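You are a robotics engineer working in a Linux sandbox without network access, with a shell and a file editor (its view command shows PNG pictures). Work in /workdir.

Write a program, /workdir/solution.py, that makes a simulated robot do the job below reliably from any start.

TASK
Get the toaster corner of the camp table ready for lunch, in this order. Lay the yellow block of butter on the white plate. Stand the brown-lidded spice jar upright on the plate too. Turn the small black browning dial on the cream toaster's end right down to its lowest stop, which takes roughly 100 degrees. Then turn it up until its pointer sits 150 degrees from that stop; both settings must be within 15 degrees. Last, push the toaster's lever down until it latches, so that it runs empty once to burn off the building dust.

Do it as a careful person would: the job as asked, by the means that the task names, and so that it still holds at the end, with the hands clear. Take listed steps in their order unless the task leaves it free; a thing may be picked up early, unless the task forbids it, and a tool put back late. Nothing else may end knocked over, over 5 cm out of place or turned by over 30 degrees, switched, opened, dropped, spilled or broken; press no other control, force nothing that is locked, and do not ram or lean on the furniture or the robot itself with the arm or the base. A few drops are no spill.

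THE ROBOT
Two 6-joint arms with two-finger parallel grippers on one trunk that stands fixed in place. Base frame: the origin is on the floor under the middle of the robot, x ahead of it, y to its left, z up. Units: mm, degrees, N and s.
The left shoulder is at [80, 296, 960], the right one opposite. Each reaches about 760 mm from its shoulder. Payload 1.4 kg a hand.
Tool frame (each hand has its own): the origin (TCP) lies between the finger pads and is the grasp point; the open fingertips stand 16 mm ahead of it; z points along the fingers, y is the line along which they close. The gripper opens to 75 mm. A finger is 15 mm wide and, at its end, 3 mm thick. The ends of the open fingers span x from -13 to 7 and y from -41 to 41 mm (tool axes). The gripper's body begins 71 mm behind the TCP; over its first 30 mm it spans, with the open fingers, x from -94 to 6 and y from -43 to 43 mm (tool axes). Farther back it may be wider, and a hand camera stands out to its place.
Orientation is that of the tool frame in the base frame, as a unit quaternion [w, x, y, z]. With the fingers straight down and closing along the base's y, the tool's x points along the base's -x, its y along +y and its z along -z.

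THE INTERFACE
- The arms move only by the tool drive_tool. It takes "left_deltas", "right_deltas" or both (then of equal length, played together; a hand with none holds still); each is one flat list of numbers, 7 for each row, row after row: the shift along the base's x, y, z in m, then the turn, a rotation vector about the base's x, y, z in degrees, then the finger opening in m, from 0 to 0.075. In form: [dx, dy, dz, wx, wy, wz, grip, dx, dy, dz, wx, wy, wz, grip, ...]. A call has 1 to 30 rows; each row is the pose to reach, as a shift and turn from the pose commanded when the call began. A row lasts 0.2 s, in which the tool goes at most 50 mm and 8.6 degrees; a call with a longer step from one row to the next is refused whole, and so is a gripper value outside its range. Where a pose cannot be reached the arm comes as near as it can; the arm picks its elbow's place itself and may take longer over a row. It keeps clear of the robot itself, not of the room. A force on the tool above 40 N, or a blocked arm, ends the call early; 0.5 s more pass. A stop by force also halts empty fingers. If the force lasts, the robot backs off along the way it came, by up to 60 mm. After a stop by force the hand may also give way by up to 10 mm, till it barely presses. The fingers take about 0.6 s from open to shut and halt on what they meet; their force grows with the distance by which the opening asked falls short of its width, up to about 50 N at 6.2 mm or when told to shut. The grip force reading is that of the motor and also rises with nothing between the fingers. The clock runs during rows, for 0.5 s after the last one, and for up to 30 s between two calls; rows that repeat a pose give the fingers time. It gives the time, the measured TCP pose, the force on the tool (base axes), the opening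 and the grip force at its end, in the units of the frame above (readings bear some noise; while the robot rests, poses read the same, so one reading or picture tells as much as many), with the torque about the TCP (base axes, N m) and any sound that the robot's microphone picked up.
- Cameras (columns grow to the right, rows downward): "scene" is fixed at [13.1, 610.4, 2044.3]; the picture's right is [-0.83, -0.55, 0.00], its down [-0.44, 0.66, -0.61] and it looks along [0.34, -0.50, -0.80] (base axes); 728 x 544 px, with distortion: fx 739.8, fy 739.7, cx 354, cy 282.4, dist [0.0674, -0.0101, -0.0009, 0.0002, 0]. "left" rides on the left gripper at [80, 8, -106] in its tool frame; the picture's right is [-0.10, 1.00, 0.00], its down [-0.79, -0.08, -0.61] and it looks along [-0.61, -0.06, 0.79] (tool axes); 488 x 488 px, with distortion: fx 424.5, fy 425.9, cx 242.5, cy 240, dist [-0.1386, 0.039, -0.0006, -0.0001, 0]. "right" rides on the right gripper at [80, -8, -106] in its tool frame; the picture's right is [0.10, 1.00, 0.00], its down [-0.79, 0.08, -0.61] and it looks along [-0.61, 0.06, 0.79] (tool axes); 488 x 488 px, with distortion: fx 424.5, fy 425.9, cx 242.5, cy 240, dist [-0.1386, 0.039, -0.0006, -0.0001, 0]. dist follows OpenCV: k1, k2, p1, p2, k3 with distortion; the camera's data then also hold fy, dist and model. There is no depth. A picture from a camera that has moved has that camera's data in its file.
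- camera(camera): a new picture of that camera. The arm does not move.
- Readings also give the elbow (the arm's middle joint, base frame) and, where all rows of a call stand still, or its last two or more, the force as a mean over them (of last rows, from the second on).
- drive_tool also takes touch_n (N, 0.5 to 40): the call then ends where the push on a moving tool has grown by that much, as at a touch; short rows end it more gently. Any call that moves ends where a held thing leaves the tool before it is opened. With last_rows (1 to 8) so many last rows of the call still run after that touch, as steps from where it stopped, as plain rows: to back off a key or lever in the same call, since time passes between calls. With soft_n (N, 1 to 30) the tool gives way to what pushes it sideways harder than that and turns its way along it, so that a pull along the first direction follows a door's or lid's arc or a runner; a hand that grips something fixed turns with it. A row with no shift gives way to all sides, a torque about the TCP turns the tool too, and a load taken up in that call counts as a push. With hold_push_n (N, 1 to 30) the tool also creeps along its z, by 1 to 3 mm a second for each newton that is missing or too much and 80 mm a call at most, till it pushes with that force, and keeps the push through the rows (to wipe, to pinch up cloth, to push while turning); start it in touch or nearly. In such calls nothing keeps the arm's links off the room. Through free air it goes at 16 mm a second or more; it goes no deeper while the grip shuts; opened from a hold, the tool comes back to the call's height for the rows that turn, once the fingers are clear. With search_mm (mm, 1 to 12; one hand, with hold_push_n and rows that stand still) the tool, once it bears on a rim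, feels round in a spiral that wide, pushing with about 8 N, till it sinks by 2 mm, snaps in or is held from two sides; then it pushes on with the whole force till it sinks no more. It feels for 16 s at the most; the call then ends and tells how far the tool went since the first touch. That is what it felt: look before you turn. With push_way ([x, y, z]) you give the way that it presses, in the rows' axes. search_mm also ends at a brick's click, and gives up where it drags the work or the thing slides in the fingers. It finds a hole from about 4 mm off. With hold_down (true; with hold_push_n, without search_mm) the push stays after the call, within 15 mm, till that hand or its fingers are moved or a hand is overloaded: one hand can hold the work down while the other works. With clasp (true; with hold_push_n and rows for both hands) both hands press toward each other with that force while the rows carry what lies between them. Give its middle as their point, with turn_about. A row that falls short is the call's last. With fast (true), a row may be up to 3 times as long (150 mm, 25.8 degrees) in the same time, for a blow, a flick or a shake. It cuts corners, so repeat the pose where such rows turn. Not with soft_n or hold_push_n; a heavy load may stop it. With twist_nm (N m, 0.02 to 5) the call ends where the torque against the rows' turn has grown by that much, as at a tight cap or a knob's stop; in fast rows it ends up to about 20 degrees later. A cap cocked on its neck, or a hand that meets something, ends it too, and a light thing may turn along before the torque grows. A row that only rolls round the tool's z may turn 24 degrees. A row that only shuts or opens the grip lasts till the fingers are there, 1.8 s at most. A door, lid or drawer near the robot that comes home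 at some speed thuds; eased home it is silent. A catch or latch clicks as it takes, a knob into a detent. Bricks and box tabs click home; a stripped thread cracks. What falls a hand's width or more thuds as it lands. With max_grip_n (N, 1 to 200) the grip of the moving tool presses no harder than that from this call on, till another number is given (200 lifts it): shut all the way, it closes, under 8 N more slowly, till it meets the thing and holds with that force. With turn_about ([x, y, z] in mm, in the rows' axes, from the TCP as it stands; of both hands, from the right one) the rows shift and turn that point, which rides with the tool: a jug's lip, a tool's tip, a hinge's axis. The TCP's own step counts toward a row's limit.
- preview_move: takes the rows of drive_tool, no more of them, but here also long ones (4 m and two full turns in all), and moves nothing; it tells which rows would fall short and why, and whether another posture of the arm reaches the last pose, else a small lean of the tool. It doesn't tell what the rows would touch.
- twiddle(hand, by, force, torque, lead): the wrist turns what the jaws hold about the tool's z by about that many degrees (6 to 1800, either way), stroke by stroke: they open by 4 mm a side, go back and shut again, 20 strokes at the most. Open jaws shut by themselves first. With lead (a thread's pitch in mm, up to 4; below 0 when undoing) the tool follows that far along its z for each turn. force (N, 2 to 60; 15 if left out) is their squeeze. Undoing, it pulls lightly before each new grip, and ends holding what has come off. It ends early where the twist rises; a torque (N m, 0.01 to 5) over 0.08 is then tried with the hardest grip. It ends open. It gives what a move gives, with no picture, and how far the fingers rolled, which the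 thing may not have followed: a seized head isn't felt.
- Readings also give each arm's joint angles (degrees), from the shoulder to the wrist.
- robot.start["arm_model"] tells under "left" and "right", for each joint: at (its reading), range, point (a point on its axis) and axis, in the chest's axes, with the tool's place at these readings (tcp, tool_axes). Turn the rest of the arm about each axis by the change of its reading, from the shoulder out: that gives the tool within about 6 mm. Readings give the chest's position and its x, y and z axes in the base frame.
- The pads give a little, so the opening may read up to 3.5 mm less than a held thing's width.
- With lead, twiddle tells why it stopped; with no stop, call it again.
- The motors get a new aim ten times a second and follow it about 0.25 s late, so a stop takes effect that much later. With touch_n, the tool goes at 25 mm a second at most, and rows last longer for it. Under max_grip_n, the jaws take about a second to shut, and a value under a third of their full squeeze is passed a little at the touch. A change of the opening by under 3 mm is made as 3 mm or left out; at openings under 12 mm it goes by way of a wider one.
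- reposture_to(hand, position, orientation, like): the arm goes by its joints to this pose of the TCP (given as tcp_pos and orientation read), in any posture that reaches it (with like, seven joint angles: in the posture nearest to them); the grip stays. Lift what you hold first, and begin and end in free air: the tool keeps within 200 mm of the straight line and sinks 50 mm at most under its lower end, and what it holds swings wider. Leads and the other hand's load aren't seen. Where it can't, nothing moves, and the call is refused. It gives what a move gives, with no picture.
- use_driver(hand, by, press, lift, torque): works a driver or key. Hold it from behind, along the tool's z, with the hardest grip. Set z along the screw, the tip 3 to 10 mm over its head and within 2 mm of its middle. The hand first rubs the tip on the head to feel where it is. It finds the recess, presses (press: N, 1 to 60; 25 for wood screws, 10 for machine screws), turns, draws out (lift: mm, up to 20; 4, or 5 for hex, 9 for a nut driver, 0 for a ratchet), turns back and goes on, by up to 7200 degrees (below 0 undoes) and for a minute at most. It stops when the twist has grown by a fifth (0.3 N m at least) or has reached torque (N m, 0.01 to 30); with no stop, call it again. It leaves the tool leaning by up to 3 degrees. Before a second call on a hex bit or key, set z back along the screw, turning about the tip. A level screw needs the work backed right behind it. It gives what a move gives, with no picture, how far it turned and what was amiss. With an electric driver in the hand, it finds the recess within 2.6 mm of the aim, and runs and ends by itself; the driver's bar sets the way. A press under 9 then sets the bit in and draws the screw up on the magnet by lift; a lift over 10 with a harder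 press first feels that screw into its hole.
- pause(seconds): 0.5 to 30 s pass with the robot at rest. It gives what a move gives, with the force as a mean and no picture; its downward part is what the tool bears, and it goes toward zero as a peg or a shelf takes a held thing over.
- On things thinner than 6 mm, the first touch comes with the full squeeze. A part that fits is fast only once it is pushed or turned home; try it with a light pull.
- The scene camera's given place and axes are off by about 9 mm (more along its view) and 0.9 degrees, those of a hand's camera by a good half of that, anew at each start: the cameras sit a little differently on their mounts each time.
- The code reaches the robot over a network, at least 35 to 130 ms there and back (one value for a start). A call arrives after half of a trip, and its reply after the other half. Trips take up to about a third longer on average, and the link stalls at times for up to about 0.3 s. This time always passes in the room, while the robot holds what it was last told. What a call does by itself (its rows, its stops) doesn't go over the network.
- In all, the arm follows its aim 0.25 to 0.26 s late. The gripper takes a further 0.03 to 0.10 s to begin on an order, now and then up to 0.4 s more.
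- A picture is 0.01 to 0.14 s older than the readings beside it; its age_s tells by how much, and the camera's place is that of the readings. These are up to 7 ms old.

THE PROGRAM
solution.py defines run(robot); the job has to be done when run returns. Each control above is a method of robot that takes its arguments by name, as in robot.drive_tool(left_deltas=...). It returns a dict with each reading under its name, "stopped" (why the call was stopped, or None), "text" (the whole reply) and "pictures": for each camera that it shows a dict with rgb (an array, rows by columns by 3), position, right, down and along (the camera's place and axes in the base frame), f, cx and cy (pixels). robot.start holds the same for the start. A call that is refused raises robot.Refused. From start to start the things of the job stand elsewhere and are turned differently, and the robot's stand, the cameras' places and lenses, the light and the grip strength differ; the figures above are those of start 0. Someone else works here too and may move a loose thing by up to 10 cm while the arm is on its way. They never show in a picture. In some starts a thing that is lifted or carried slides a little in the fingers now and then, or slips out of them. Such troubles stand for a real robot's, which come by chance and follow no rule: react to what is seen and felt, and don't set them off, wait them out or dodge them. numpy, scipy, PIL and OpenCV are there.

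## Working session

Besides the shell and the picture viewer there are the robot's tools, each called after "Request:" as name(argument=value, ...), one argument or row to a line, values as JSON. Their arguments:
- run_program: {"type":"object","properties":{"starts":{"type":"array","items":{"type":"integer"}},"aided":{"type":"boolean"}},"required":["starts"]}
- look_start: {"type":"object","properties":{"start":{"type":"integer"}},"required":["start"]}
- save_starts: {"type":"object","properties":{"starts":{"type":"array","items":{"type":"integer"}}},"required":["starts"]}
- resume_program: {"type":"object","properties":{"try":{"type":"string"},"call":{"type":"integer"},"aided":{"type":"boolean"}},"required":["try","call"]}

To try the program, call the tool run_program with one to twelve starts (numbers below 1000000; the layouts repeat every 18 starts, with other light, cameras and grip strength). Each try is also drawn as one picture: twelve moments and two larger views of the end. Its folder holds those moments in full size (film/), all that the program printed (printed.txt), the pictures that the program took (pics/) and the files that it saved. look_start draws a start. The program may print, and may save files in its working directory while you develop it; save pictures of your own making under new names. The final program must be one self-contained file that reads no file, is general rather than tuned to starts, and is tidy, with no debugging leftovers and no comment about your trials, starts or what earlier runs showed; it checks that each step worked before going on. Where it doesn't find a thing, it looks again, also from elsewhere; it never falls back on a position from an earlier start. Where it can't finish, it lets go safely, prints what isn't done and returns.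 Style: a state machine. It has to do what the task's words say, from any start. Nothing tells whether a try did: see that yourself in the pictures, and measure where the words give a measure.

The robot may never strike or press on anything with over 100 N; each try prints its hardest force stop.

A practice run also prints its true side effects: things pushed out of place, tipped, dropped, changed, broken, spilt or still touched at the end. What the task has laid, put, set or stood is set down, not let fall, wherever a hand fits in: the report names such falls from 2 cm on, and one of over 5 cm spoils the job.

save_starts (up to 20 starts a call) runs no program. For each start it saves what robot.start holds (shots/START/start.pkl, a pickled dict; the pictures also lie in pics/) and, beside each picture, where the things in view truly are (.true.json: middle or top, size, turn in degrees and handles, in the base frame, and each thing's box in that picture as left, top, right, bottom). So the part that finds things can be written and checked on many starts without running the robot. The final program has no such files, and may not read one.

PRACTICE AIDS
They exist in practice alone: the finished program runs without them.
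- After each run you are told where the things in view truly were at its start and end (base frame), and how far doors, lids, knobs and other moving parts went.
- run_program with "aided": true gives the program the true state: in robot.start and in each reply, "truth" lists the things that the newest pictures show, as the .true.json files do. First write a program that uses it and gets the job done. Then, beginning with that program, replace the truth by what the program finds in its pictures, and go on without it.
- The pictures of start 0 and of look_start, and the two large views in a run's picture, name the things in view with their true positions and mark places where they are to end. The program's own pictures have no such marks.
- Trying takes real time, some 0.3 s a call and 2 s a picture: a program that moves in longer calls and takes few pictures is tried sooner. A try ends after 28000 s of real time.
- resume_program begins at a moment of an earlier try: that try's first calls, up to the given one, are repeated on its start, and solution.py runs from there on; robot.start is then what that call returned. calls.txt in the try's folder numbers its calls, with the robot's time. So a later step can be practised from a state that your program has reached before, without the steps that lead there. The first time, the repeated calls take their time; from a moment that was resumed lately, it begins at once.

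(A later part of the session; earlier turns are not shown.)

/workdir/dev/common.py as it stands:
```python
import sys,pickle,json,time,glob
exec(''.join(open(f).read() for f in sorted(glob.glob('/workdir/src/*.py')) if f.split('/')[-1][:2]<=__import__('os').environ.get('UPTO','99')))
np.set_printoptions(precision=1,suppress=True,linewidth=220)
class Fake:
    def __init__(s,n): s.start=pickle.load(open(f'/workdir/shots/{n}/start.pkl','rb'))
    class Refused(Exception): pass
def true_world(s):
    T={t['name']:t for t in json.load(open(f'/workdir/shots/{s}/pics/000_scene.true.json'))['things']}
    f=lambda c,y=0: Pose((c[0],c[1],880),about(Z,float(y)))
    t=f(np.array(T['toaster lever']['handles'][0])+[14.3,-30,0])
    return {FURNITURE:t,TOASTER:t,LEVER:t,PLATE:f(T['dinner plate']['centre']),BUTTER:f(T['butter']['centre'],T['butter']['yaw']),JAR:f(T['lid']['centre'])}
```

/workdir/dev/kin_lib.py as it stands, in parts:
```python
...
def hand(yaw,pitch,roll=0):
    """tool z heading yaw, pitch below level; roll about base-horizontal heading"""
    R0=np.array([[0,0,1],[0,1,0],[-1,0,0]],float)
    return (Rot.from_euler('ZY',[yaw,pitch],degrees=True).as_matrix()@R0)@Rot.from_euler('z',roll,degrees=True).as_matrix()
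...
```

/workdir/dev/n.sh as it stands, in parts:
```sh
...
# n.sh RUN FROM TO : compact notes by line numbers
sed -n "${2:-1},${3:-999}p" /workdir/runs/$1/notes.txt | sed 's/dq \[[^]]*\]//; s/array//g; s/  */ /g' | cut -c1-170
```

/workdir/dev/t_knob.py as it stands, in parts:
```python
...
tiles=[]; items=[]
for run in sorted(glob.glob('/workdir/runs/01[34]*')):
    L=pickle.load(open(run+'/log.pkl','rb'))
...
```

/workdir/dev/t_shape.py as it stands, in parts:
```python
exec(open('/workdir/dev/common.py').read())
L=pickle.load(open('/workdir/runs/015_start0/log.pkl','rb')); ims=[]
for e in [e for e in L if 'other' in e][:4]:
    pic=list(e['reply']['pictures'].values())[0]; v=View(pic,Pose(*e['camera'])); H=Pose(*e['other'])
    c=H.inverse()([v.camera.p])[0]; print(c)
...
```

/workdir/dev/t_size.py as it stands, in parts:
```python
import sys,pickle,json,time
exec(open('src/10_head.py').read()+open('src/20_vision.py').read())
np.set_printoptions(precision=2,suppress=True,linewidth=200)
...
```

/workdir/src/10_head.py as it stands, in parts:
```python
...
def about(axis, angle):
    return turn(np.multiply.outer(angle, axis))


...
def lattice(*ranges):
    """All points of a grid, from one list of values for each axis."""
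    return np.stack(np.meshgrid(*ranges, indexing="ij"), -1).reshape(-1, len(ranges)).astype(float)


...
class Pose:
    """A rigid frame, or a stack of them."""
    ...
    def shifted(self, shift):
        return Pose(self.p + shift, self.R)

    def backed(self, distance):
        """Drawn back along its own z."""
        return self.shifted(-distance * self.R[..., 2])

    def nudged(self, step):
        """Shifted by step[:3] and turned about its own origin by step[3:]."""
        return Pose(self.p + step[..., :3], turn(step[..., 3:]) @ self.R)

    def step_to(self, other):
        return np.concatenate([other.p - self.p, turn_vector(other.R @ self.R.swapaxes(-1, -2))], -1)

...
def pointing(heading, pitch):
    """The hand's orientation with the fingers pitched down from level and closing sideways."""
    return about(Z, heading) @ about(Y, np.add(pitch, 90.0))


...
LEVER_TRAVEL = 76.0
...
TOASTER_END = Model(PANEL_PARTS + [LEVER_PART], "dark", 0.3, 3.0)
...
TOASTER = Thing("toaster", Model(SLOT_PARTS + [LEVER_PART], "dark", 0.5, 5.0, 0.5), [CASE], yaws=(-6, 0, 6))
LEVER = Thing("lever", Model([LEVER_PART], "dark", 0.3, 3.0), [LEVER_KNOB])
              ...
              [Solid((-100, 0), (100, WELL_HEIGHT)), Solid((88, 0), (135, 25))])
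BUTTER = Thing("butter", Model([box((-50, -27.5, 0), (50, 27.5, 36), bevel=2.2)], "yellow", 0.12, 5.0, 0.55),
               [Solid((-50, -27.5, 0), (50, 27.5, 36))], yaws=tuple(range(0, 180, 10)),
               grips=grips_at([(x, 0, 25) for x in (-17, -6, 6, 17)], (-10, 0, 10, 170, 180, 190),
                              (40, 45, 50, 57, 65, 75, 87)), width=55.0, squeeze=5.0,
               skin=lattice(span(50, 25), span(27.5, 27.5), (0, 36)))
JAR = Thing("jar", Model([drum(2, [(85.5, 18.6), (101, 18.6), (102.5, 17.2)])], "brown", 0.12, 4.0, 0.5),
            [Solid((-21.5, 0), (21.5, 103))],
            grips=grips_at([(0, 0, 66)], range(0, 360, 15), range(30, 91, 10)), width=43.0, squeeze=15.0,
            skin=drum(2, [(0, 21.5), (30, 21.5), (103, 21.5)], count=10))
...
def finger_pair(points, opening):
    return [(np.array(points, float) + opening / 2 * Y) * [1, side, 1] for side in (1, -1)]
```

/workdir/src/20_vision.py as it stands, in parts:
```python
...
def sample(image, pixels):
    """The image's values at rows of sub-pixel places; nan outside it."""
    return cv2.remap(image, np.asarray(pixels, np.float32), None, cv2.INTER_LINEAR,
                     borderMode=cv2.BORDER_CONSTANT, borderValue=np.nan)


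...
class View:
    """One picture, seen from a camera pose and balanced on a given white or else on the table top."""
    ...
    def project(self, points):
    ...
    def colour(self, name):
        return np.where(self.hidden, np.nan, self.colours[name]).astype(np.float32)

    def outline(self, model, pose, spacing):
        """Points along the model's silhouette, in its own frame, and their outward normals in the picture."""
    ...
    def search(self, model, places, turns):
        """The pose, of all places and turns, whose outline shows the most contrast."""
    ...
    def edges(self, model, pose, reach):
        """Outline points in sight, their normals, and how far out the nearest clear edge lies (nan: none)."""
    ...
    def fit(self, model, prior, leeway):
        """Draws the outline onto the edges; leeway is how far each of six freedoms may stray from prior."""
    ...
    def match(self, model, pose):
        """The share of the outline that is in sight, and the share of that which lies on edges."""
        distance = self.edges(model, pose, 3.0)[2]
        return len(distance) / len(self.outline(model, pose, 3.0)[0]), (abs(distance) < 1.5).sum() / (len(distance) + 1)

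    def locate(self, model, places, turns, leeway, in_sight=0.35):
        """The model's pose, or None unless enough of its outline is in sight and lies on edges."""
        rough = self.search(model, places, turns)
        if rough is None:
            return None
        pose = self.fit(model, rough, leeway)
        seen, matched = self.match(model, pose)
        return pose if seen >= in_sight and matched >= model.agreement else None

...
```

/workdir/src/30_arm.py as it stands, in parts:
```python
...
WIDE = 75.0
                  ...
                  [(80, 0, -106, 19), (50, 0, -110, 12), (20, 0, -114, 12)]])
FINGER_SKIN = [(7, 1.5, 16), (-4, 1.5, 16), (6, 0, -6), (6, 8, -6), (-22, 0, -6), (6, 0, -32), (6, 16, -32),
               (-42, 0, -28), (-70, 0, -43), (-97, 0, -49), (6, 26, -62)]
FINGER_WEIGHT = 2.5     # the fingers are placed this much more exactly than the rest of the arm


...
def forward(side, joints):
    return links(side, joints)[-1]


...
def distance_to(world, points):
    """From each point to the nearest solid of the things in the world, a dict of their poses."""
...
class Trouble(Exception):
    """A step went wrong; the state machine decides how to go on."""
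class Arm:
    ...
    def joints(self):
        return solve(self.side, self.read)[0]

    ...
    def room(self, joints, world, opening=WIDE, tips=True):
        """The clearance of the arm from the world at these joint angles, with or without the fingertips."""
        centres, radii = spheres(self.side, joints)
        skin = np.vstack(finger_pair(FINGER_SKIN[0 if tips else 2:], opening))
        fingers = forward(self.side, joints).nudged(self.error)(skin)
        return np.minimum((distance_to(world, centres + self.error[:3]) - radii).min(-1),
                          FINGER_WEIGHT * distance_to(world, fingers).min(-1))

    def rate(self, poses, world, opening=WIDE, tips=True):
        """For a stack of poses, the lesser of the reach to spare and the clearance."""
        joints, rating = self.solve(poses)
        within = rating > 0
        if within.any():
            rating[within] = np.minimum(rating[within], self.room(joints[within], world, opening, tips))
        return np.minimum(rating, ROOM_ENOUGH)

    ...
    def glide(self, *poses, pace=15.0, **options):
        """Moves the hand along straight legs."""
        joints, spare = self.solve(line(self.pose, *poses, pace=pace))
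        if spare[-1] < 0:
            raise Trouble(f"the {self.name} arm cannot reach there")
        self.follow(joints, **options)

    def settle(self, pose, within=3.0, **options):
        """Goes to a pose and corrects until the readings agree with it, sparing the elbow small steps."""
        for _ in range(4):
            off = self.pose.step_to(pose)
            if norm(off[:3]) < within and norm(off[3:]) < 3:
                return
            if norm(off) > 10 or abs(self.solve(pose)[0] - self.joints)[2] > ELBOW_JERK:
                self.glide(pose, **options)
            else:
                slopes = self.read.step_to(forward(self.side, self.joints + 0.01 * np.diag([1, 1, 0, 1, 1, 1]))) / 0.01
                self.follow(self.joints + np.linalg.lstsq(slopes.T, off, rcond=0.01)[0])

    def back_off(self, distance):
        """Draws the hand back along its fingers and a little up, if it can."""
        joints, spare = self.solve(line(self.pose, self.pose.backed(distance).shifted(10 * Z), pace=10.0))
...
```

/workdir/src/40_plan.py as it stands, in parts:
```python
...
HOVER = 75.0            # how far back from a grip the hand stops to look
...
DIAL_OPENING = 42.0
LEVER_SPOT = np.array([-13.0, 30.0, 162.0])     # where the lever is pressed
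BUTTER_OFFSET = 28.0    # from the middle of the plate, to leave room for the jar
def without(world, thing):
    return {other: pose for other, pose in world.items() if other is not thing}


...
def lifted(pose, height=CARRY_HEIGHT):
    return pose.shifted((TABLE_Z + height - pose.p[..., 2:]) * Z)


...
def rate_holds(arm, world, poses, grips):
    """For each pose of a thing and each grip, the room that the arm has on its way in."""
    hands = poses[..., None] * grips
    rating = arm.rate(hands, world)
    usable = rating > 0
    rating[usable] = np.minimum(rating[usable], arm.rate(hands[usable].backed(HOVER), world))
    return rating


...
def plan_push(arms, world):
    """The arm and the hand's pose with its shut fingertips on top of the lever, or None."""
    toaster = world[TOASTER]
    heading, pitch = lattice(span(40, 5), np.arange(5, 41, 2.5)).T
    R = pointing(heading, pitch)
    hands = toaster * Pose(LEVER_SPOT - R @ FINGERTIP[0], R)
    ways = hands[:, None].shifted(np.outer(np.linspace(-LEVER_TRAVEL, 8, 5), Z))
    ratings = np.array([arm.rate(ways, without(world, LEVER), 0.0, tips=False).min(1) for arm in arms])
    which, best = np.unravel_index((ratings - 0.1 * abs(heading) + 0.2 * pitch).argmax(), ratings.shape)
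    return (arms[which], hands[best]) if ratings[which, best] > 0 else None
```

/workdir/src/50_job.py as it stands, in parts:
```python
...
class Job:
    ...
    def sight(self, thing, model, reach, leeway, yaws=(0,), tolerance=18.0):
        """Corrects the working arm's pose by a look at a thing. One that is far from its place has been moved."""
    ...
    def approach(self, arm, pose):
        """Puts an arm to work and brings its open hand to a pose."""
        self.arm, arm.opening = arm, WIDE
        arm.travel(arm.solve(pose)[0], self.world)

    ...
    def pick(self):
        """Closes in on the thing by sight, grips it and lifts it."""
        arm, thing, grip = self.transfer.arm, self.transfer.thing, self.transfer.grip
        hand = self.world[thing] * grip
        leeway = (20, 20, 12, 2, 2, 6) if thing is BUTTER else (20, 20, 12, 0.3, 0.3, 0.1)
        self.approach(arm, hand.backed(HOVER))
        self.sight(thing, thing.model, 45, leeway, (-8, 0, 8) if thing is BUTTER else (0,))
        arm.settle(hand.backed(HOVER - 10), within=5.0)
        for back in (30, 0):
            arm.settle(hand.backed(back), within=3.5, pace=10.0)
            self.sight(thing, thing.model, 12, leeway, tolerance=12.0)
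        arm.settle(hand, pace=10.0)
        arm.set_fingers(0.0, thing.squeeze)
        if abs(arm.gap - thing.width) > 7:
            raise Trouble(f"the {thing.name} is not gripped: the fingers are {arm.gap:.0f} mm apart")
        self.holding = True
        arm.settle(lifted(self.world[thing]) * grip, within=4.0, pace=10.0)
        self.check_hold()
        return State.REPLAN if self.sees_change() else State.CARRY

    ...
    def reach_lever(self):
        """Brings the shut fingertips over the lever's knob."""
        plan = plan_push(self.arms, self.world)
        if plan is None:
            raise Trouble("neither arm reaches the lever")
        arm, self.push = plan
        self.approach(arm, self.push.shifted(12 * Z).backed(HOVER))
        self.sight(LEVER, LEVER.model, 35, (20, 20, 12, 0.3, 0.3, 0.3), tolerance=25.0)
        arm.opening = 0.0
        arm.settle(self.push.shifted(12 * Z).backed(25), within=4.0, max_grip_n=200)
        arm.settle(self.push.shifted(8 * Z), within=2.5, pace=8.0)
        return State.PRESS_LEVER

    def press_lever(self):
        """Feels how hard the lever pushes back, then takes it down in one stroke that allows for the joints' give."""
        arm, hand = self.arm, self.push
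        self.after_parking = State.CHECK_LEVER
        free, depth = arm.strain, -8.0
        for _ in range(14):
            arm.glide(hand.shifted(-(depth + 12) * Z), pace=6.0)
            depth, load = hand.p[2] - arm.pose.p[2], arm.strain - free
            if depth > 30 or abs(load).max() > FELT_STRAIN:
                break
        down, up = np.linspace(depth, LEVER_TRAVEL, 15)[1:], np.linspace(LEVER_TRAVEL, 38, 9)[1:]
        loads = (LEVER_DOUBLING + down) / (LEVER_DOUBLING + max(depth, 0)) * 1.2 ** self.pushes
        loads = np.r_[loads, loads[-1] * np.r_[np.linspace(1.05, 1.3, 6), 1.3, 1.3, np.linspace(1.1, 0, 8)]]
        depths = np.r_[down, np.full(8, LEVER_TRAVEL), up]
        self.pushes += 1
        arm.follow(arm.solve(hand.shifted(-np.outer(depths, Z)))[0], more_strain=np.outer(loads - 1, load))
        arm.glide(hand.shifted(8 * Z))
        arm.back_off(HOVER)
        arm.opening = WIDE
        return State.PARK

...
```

View /tmp/o.png

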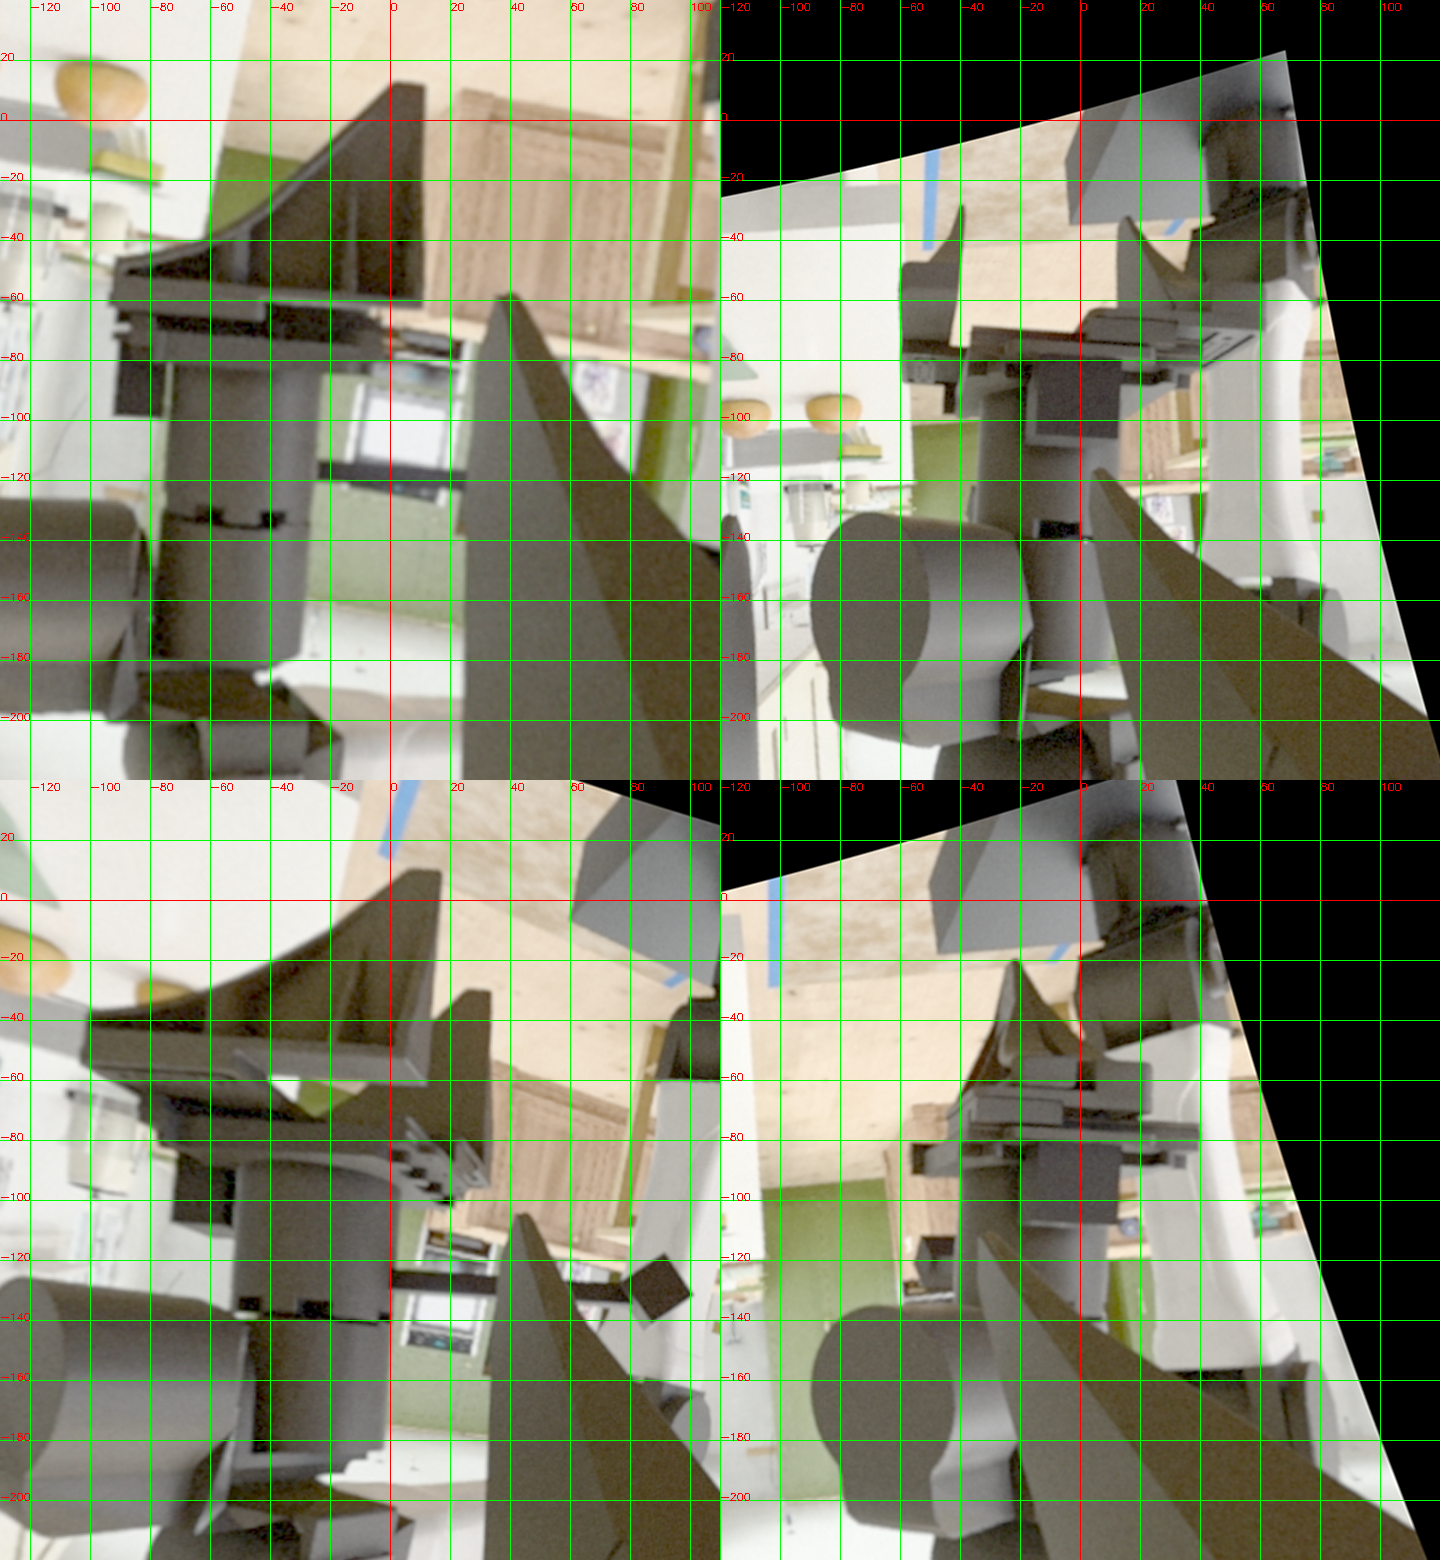

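```bash
cd /workdir; cat > dev/t_stats.py <<'EOF'
exec(open('/workdir/dev/common.py').read())
import re,collections
S=collections.defaultdict(list)
for run in sorted(glob.glob('/workdir/runs/01[34]*')):
    st=None
    for l in open(run+'/notes.txt'):
        m=re.search(r'== (\w+)',l)
        if m: st=m.group(1)
        m=re.search(r'strain \[([^\]]*)\].*gap ([\d.]+)',l)
        if m and not (run.endswith('4_start1') and int(l[1:l.index(']')])<36):
            S[st,round(float(m.group(2))/10)].append(abs(np.array(m.group(1).split(),float)).max())
for k,v in sorted(S.items()): print(k,len(v),np.percentile(v,[50,90,99,100]))
for run in sorted(glob.glob('/workdir/runs/01[34]*')):
    L=pickle.load(open(run+'/log.pkl','rb'))
    for i,e in enumerate(L):
        if not e.get('fits'): continue
        for parts,col,con,pose,cam,hid in e['fits']:
            if col=='brown' and pose and e['reply']['pictures']:
                n,pic=list(e['reply']['pictures'].items())[0]; v=View(pic,Pose(*cam),e.get('white')); v.hidden=hid*0 if n=='scene' and 'SURVEY' else hid; P=Pose(*pose); m=JAR.model
                pts=v.outline(m,P,8.0)[0]; inner=sample(v.colour('brown'),v.project(P(0.6*pts+0.4*m.middle))[None])[0]
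                print(run[-6:],i+1,n,np.round(v.match(m,P),2).tolist(),'inner',(np.nanpercentile(inner,[10,50])*100).round())
EOF
python3 dev/t_stats.py 2>/dev/null
```

```text
('CARRY', 4) 6 [1.1 1.2 1.3 1.3]
('CARRY', 5) 11 [1.3 1.5 1.7 1.7]
('DIAL_DOWN', 2) 34 [0.6 1.6 2.  2. ]
('DIAL_DOWN', 4) 75 [0.4 1.  1.9 2.2]
('DIAL_UP', 2) 42 [0.7 2.1 2.2 2.2]
('DIAL_UP', 4) 100 [0.4 0.7 1.3 1.5]
('ORIENT', 8) 20 [0.5 0.7 0.7 0.7]
('PARK', 4) 4 [0.5 0.6 0.6 0.6]
('PARK', 7) 12 [0.6 0.8 1.  1. ]
('PARK', 8) 30 [0.6 0.8 1.9 2.2]
('PICK', 4) 14 [0.9 1.2 1.4 1.4]
('PICK', 5) 26 [1.2 1.8 1.9 1.9]
('PICK', 7) 16 [0.3 0.6 0.7 0.7]
('PICK', 8) 85 [0.4 0.7 1.  1. ]
('PRESS_LEVER', 0) 42 [3.7 7.  7.8 8.1]
('REACH_DIAL', 4) 4 [0.5 0.5 0.5 0.5]
('REACH_DIAL', 7) 1 [0.8 0.8 0.8 0.8]
('REACH_DIAL', 8) 3 [0.4 0.5 0.5 0.5]
('REACH_LEVER', 0) 12 [0.5 3.2 3.6 3.6]
('REACH_LEVER', 7) 2 [0.3 0.4 0.4 0.4]
('REACH_LEVER', 8) 3 [0.3 0.5 0.6 0.6]
('RECOVER', 7) 11 [0.5 0.8 0.8 0.8]
('RECOVER', 8) 22 [0.3 0.7 1.4 1.5]
('SET_DOWN', 4) 18 [0.8 1.2 1.3 1.3]
('SET_DOWN', 5) 41 [1.4 1.7 2.2 2.4]
('SET_DOWN', 7) 14 [0.7 1.5 1.9 1.9]
('SET_DOWN', 8) 14 [0.5 1.2 1.4 1.4]
('SURVEY', 7) 44 [0.7 1.  1.3 1.4]
('SURVEY', 8) 4 [0.6 1.  1.1 1.1]
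start4 15 scene [1.0, 0.97] inner [20. 24.]
start4 23 scene [1.0, 0.97] inner [20. 24.]
start4 39 scene [1.0, 0.97] inner [18. 21.]
start4 42 scene [1.0, 0.97] inner [20. 24.]
start4 53 scene [1.0, 0.97] inner [20. 24.]
start4 56 left [1.0, 0.94] inner [14. 23.]
start4 59 left [1.0, 0.79] inner [ 1. 17.]
start4 61 left [1.0, 0.77] inner [-18.   7.]
start4 78 scene [1.0, 0.97] inner [22. 25.]
start4 179 scene [1.0, 0.97] inner [21. 24.]
start7 13 scene [1.0, 0.98] inner [18. 23.]
start7 26 scene [1.0, 0.98] inner [18. 22.]
start7 39 scene [1.0, 0.98] inner [18. 22.]
start7 52 scene [1.0, 0.98] inner [19. 22.]
start7 65 scene [1.0, 0.98] inner [18. 22.]
start7 78 scene [1.0, 0.98] inner [17. 22.]
start7 91 scene [1.0, 0.95] inner [19. 22.]
start0 15 scene [1.0, 0.95] inner [23. 25.]
start0 31 scene [1.0, 0.95] inner [23. 26.]
start0 41 scene [1.0, 0.95] inner [23. 25.]
start0 44 right [1.0, 0.99] inner [ 6. 15.]
start0 47 right [1.0, 0.81] inner [11. 15.]
start0 49 right [1.0, 0.82] inner [-7. 10.]
start0 66 scene [1.0, 0.96] inner [19. 25.]
start0 176 scene [1.0, 0.96] inner [20. 25.]
start1 13 scene [1.0, 0.96] inner [19. 23.]
start1 37 scene [1.0, 0.36] inner [-16. -13.]
start2 15 scene [1.0, 0.96] inner [21. 25.]
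start2 39 scene [1.0, 0.96] inner [21. 25.]
start2 52 scene [1.0, 0.96] inner [21. 25.]
start2 69 scene [1.0, 0.96] inner [22. 26.]
start2 80 scene [1.0, 0.96] inner [21. 24.]
start2 84 left [1.0, 0.75] inner [14. 21.]
start2 89 left [1.0, 0.98] inner [ 3. 18.]
start2 91 left [1.0, 0.9] inner [ 9. 15.]
start2 110 scene [1.0, 0.94] inner [16. 25.]
start2 114 left [1.0, 0.75] inner [15. 17.]
start2 117 left [1.0, 0.96] inner [15. 16.]
start2 119 left [1.0, 0.77] inner [13. 16.]
start2 137 scene [1.0, 0.94] inner [16. 25.]
start2 234 scene [1.0, 0.97] inner [17. 25.]
start2 242 scene [1.0, 0.97] inner [16. 24.]
start7 13 scene [1.0, 0.98] inner [18. 23.]
start7 25 scene [1.0, 0.98] inner [18. 23.]
start7 27 scene [1.0, 0.98] inner [18. 23.]
start7 38 scene [1.0, 0.98] inner [18. 23.]
start7 53 scene [1.0, 0.95] inner [19. 23.]
start7 55 scene [1.0, 0.98] inner [19. 22.]
start7 66 scene [1.0, 0.98] inner [18. 22.]
start7 69 right [1.0, 0.99] inner [-1. 16.]
start7 71 right [1.0, 0.9] inner [12. 16.]
start7 73 right [1.0, 0.75] inner [-6.  9.]
start7 88 scene [1.0, 0.97] inner [21. 24.]
start7 150 scene [1.0, 0.97] inner [21. 25.]
```

```bash
cd /workdir; cat > dev/t_close.py <<'EOF'
exec(open('/workdir/dev/common.py').read())
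ims=[]
for run,i,exp in (('014_start2',42,None),('014_start2',45,None),('014_start2',47,Pose((485,19,880),about(Z,20.7)))):
    L=pickle.load(open(f'/workdir/runs/{run}/log.pkl','rb'))
    e=L[i-1]; pic=list(e['reply']['pictures'].values())[0]
    parts,col,con,pose,cam,hid=e['fits'][0]
    v=View(pic,Pose(*cam),e['white']); v.hidden=hid; m=BUTTER.model
    p=Pose(*pose) if pose else v.fit(m,exp,(20,20,12,2,2,6)); print(v.match(m,p))
    y=np.clip(np.nan_to_num(v.colour('yellow'))*400+80,0,255).astype(np.uint8); im=np.dstack([y]*3).copy()
    pts,n,d=v.edges(m,p,3.0)
    for q,dd in zip(v.project(p(pts)),d): cv2.circle(im,tuple(q.round().astype(int)),1,(0,255,0) if abs(dd)<1.5 else (0,0,255) if np.isnan(dd) else (255,0,0),-1)
    ims.append(np.vstack([pic['rgb'].astype(np.uint8)[...,::-1],im]))
cv2.imwrite('/tmp/c.png',np.hstack(ims))
EOF
python3 dev/t_close.py; cat runs/01[34]*/notes.txt | grep "locate dark [34]" | grep -o "\[[0-9.]*, [0-9.]*\])$" | sort | uniq -c | sort -k2 | awk '{printf "%s:%s%s ", $1,$2,$3}'
```

```text
(1.0, np.float64(0.8159203980099502))
(0.97, np.float64(0.6820512820512821))
(0.935, np.float64(0.5212765957446809))
4:[0.43,0.97]) 1:[0.43,0.99]) 15:[0.44,0.96]) 6:[0.44,0.97]) 1:[0.44,0.98]) 1:[0.46,0.96]) 1:[0.46,0.97]) 1:[0.48,0.97]) 1:[0.49,0.97]) 1:[0.5,0.97]) 1:[0.51,0.97]) 2:[0.54,0.98]) 1:[0.58,0.95]) 1:[0.58,0.97]) 1:[0.61,0.97]) 2:[0.62,0.96]) 1:[0.63,0.98]) 1:[0.66,0.98]) 3:[0.77,0.98]) 2:[0.79,0.98]) 1:[0.8,0.97]) 3:[0.8,0.98]) 4:[0.81,0.98]) 2:[0.82,0.98]) 5:[0.83,0.98]) 4:[0.85,0.98]) 1:[0.86,0.98]) 3:[0.86,0.99]) 2:[0.87,0.98]) 1:[0.88,0.98]) 1:[0.88,0.99]) 1:[0.89,0.96]) 1:[0.89,0.99]) 1:[0.9,0.99]) 1:[0.91,0.98]) 1:[0.91,0.99]) 1:[0.92,0.98]) 1:[0.92,0.99]) 1:[0.93,0.97]) 1:[0.94,0.99]) 1:[1.0,0.91]) 3:[1.0,0.93]) 9:[1.0,0.94]) 3:[1.0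,0.95]) 14:[1.0,0.96]) 31:[1.0,0.97]) 7:[1.0,0.98]) 
```

View /tmp/c.png

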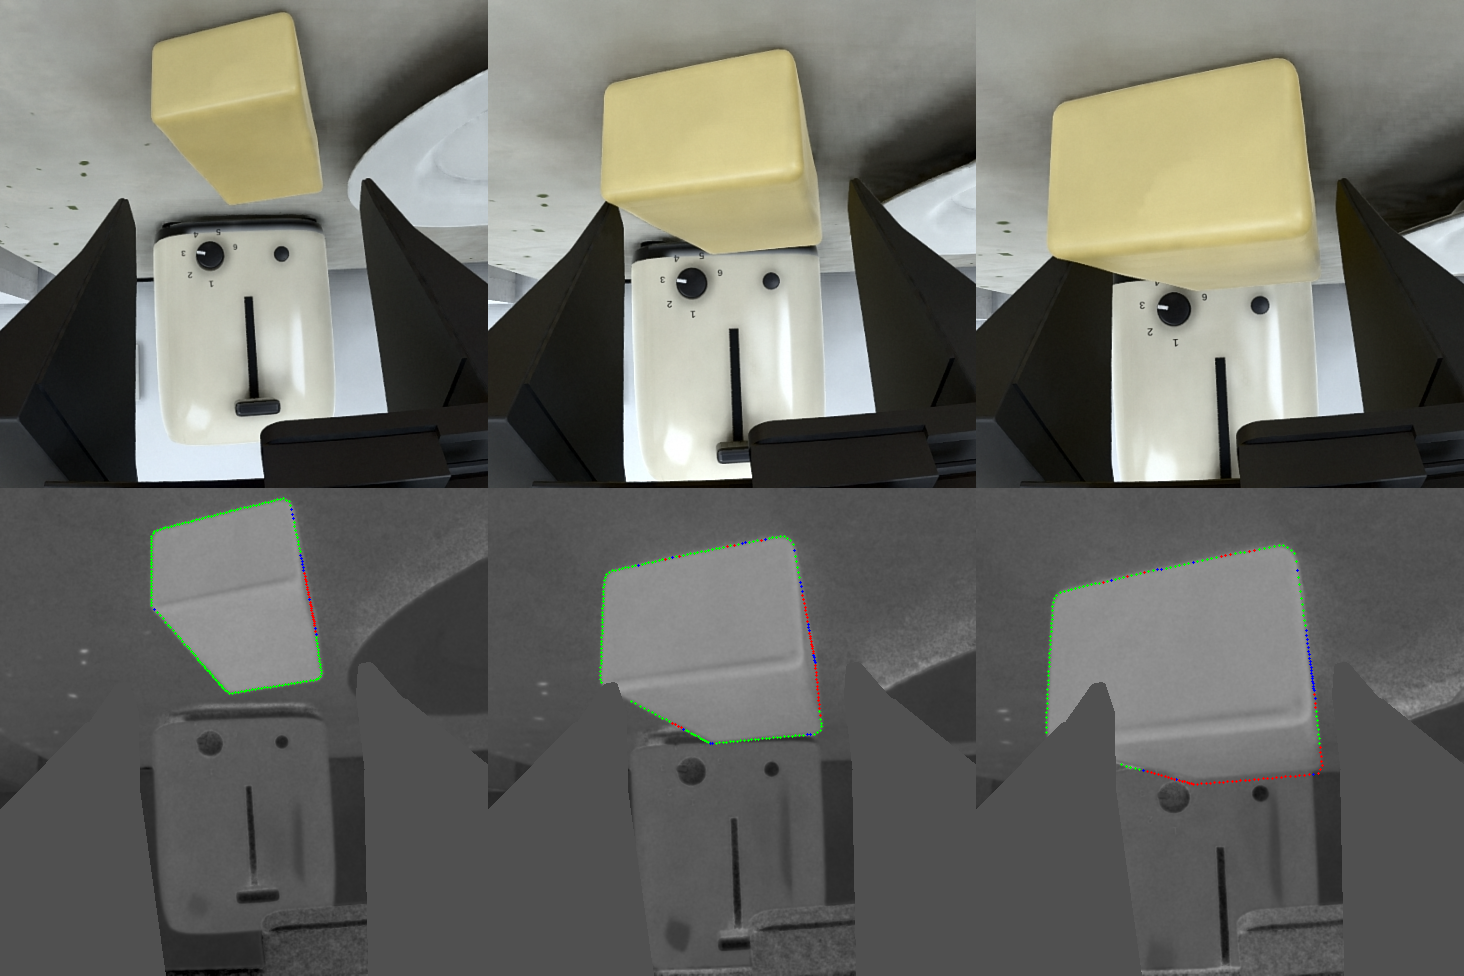

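```bash
cd /workdir; python3 - <<'EOF'
def edit(p,*pairs):
    s=open(p).read()
    for a,b in pairs:
        assert s.count(a)==1,(p,a,s.count(a))
        s=s.replace(a,b)
    open(p,'w').write(s)
open('/workdir/dev/ed.py','w').write('''def edit(p,*pairs):
    p='/workdir/'+p; s=open(p).read()
    for a,b in pairs:
        assert s.count(a)==1,(p,a,s.count(a))
        s=s.replace(a,b)
    open(p,'w').write(s)
''')
edit('src/10_head.py',
 ('"yellow", 0.12, 5.0, 0.55)','"yellow", 0.12, 5.0, 0.4)'),
 ('"brown", 0.12, 4.0, 0.5)','"brown", 0.12, 4.0, 0.58)'))
edit('src/20_vision.py',
 ('seen >= in_sight and matched >= model.agreement else None','seen >= in_sight and matched >= model.agreement + 0.3 * (1 - seen) else None'))
edit('src/30_arm.py',
 ('''FINGER_SKIN = [(7, 1.5, 16), (-4, 1.5, 16), (6, 0, -6), (6, 8, -6), (-22, 0, -6), (6, 0, -32), (6, 16, -32),
               (-42, 0, -28), (-70, 0, -43), (-97, 0, -49), (6, 26, -62)]
FINGER_WEIGHT = 2.5     # the fingers are placed this much more exactly than the rest of the arm
''','''# A finger's surface as (x, distance from the pad's face, z), from the tip back.
FINGER_SKIN = np.array([(7, 1.5, 16), (-4, 1.5, 16), (6, 0, -6), (6, 8, -6), (-22, 0, -6),
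                        (6, 0, -30), (6, 16, -30), (-22, 12, -30), (-42, 0, -28), (-70, 0, -43), (-96, 0, -48),
                        *lattice((6, -20, -45, -70, -95), [23], (-50, -66))])
# Toward its tip a finger is placed more exactly than the rest of the arm, so its clearance counts for more.
FINGER_WEIGHTS = np.interp(FINGER_SKIN[:, 2], (-50, -6), (1.2, 2.5))
CONTACT_STRAIN = 1.5    # degrees; a joint that gives way by this much shows that the hand has met something
'''),
 ('''        skin = np.vstack(finger_pair(FINGER_SKIN[0 if tips else 2:], opening))
        fingers = forward(self.side, joints).nudged(self.error)(skin)
        return np.minimum((distance_to(world, centres + self.error[:3]) - radii).min(-1),
                          FINGER_WEIGHT * distance_to(world, fingers).min(-1))
''','''        first = 0 if tips else 2
        fingers = forward(self.side, joints).nudged(self.error)(np.vstack(finger_pair(FINGER_SKIN[first:], opening)))
        return np.minimum((distance_to(world, centres + self.error[:3]) - radii).min(-1),
                          (np.tile(FINGER_WEIGHTS[first:], 2) * distance_to(world, fingers)).min(-1))
'''),
 ('''    def rate(self, poses, world, opening=WIDE, tips=True):
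        """For a stack of poses, the lesser of the reach to spare and the clearance."""''','''    def rate(self, poses, world, opening=WIDE, tips=True, doubt=0.0):
        """For a stack of poses, the lesser of the reach to spare and the clearance beyond doubt."""'''),
 ('self.room(joints[within], world, opening, tips))','self.room(joints[within], world, opening, tips) - doubt)'),
 ('''        for _ in range(4):
            off = self.pose.step_to(pose)
''','''        free = self.strain
        for _ in range(4):
            off = self.pose.step_to(pose)
'''),
 ('''np.linalg.lstsq(slopes.T, off, rcond=0.01)[0])
''','''np.linalg.lstsq(slopes.T, off, rcond=0.01)[0])
            if (abs(self.strain) - abs(free)).max() > CONTACT_STRAIN:
                raise Trouble(f"the {self.name} hand has met something")
'''))
edit('src/40_plan.py',
 ('''    usable = rating > 0
    rating[usable] = np.minimum(rating[usable], arm.rate(hands[usable].backed(HOVER), world))
''','''    for back in np.linspace(0, HOVER, 4)[1:]:
        usable = rating > 0
        rating[usable] = np.minimum(rating[usable], arm.rate(hands[usable].backed(back), world, doubt=back / 15))
'''),
 ('LEVER_SPOT = np.array([-13.0, 30.0, 162.0])','LEVER_SPOT = np.array([-14.5, 30.0, 162.0])'),
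 ('''    """The arm and the hand's pose with its shut fingertips on top of the lever, or None."""''',
  '''    """The arm, its pose for a look at the toaster's end and that with its fingertips on the lever, or None."""'''),
 ('''    ways = hands[:, None].shifted(np.outer(np.linspace(-LEVER_TRAVEL, 8, 5), Z))
    ratings = np.array([arm.rate(ways, without(world, LEVER), 0.0, tips=False).min(1) for arm in arms])
''','''    looks = toaster * Pose(LEVER_SPOT + about(Z, heading) @ (-100, 0, -10), pointing(heading, 55))
    ways = hands[:, None].shifted(np.outer(np.linspace(-LEVER_TRAVEL, 8, 5), Z))
    ratings = np.array([np.minimum(arm.rate(ways, without(world, LEVER), 0.0, tips=False).min(1),
                                   arm.rate(looks, world, doubt=5.0)) for arm in arms])
'''),
 ('return (arms[which], hands[best]) if','return (arms[which], looks[best], hands[best]) if'))
edit('src/50_job.py',
 ('''        for back in (30, 0):
            arm.settle(hand.backed(back), within=3.5, pace=10.0)
            self.sight(thing, thing.model, 12, leeway, tolerance=12.0)
''','''        arm.settle(hand.backed(30), within=3.5, pace=10.0)
        self.sight(thing, thing.model, 12, leeway, tolerance=12.0)
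'''),
 ('''        arm.settle(lifted(self.world[thing]) * grip, within=4.0, pace=10.0)
''','''        arm.glide(lifted(self.world[thing]) * grip, pace=10.0)
        arm.settle(lifted(self.world[thing]) * grip, within=4.0, pace=10.0)
'''),
 ('''        arm, self.push = plan
        self.approach(arm, self.push.shifted(12 * Z).backed(HOVER))
        self.sight(LEVER, LEVER.model, 35, (20, 20, 12, 0.3, 0.3, 0.3), tolerance=25.0)
''','''        arm, look, self.push = plan
        self.approach(arm, look)
        self.sight(TOASTER, TOASTER_END, 35, (20, 20, 12, 2, 2, 2), tolerance=25.0)
'''),
 ('arm.settle(self.push.shifted(12 * Z).backed(25), within=4.0, max_grip_n=200)\n        arm.settle(self.push.shifted(8 * Z)','arm.settle(self.push.shifted(12 * Z).backed(30), within=4.0, max_grip_n=200)\n        arm.settle(self.push.shifted(10 * Z)'),
 ('free, depth = arm.strain, -8.0','free, depth = arm.strain, -10.0'))
EOF
cat dev/t_plan.py dev/t_play.py dev/t_dial.py
```

```text
exec(open('/workdir/dev/common.py').read())
def desc(t,w):
    if t is None: return 'NONE'
    a=w[t.thing]*t.grip; b=t.goal*t.grip; z=a.R[:,2]
    r,st=carry_way(t.arm,w,t.thing,t.grip,w[t.thing],t.goal)
    return f"{t.thing.name} {t.arm.name:5s} r{t.rating:4.0f} pitch{np.degrees(np.arcsin(-z[2])):3.0f} sh{t.grip.p[0]*np.sign(t.grip.R[0,2]):3.0f} sk{wrap(bearing(t.grip.R[:,1])-90,180)*(t.thing is BUTTER):3.0f} head{bearing(a.R[:,1])-90:5.0f}->{bearing(b.R[:,1])-90:5.0f} sp{t.arm.solve(a)[1]:4.0f},{t.arm.solve(b)[1]:4.0f} at{(t.goal.p-w[PLATE].p)[:2] if t.goal.p[2]>885 else ('TABLE',t.goal.p[:2])} way{r:3.0f} h{st[0].p[2]-880:.0f} as{norm(st[1].p-(st[0].p+st[2].p)/2):.0f}"
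if __name__=='__main__':
  for s in range(18):
    w=true_world(s); arms=[Arm(Fake(s),h) for h in SIDES]
    for th in (BUTTER,JAR):
        for k in range(3):
            t0=time.time(); t=plan_serving(arms,w,th); print(s,desc(t,w),round(time.time()-t0,1))
            if t is None: break
            w[th]=t.goal
            if t.goal.p[2]>885: break
exec(open('/workdir/dev/common.py').read())
S=270; M=np.full((3*S,6*S,3),255,np.uint8)
def pt(r,j,x,y,lim): return int(j*S+S/2+np.clip(x/lim[0],-1,1)*S*.48),int(r*S+S/2-np.clip(y/lim[1],-1,1)*S*.48)
LIM=[(6,2.2),(3,3),(3,3)]
for r in range(3):
  for j in range(6):
    for k in range(-6,7):
        cv2.line(M,pt(r,j,k,-9,LIM[r]),pt(r,j,k,9,LIM[r]),(0,0,0) if k==0 else (220,220,220)); cv2.line(M,pt(r,j,-9,k,LIM[r]),pt(r,j,9,k,LIM[r]),(0,0,0) if k==0 else (220,220,220))
    if r: cv2.line(M,pt(r,j,-3,-3,LIM[r]),pt(r,j,3,3,LIM[r]),(180,180,180))
    cv2.putText(M,f'J{j+1} '+['lag/asinh3dq','dq/aim-q0','dq/wanted'][r],(j*S+8,r*S+18),0,.45,(0,0,0))
cols=[(0,0,255),(255,0,0),(0,160,0),(200,0,200),(0,160,200),(120,120,0)]
for n,run in enumerate(sys.argv[1:]):
    run,_,last=run.partition(':')
    L=pickle.load(open(f'runs/{run}/log.pkl','rb'))[:int(last or 9999)]; prev={}
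    for e in L:
        if 'aim' not in e: continue
        h=e['arm']; s=SIDES[h]; R=e['reply']; w,x,y,z=R[h+'_orientation']
        q=solve(s,Pose(R[h+'_tcp_pos'],Rotation.from_quat([x,y,z,w]).as_matrix()))[0]
        if h in prev and R[h+'_opening']>30 and R[h+'_finger_force']<2:
            q0,a0=prev[h]; c=cols[(2*n+(h=='left'))%6]
            for j in range(6):
                cv2.circle(M,pt(0,j,np.arcsinh((q-q0)[j]*3),(e['aim']-q)[j],LIM[0]),2,c,-1)
                if abs(e['aim']-a0).max()<6:
                    cv2.circle(M,pt(1,j,(e['aim']-q0)[j],(q-q0)[j],LIM[1]),2,c,-1)
                    cv2.circle(M,pt(2,j,(e['want']-q0)[j],(q-q0)[j],LIM[2]),2,c,-1)
        prev[h]=q,e['aim']
cv2.imwrite('/tmp/o.png',M)
exec(open('/workdir/dev/common.py').read())
for s in range(18):
    w=true_world(s); w[LEVER]=w[TOASTER]; arms=[Arm(Fake(s),h) for h in SIDES]
    for th in (BUTTER,JAR):
        for k in range(3):
            t=plan_serving(arms,w,th); w[th]=t.goal
            if t.goal.p[2]>885: break
    t0=time.time(); p=plan_strokes(arms,w); a,tilt,lo,hi=p; H=dial_hold(w[TOASTER],tilt,np.array([lo,hi])); sb={**w,TOASTER:w[TOASTER].shifted(8*X)}
    u=plan_push(arms,w)
    print(s,w[TOASTER].p[:2],a.name,tilt,lo,hi,'spare',a.solve(H)[1],'room',a.room(a.solve(H)[0],w,42,False),'|',u and (u[0].name,round(bearing(u[1].R[:,2])),round(np.degrees(np.arcsin(-u[1].R[2,2]))),u[0].solve(u[1])[1].round()),round(time.time()-t0,1))
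```

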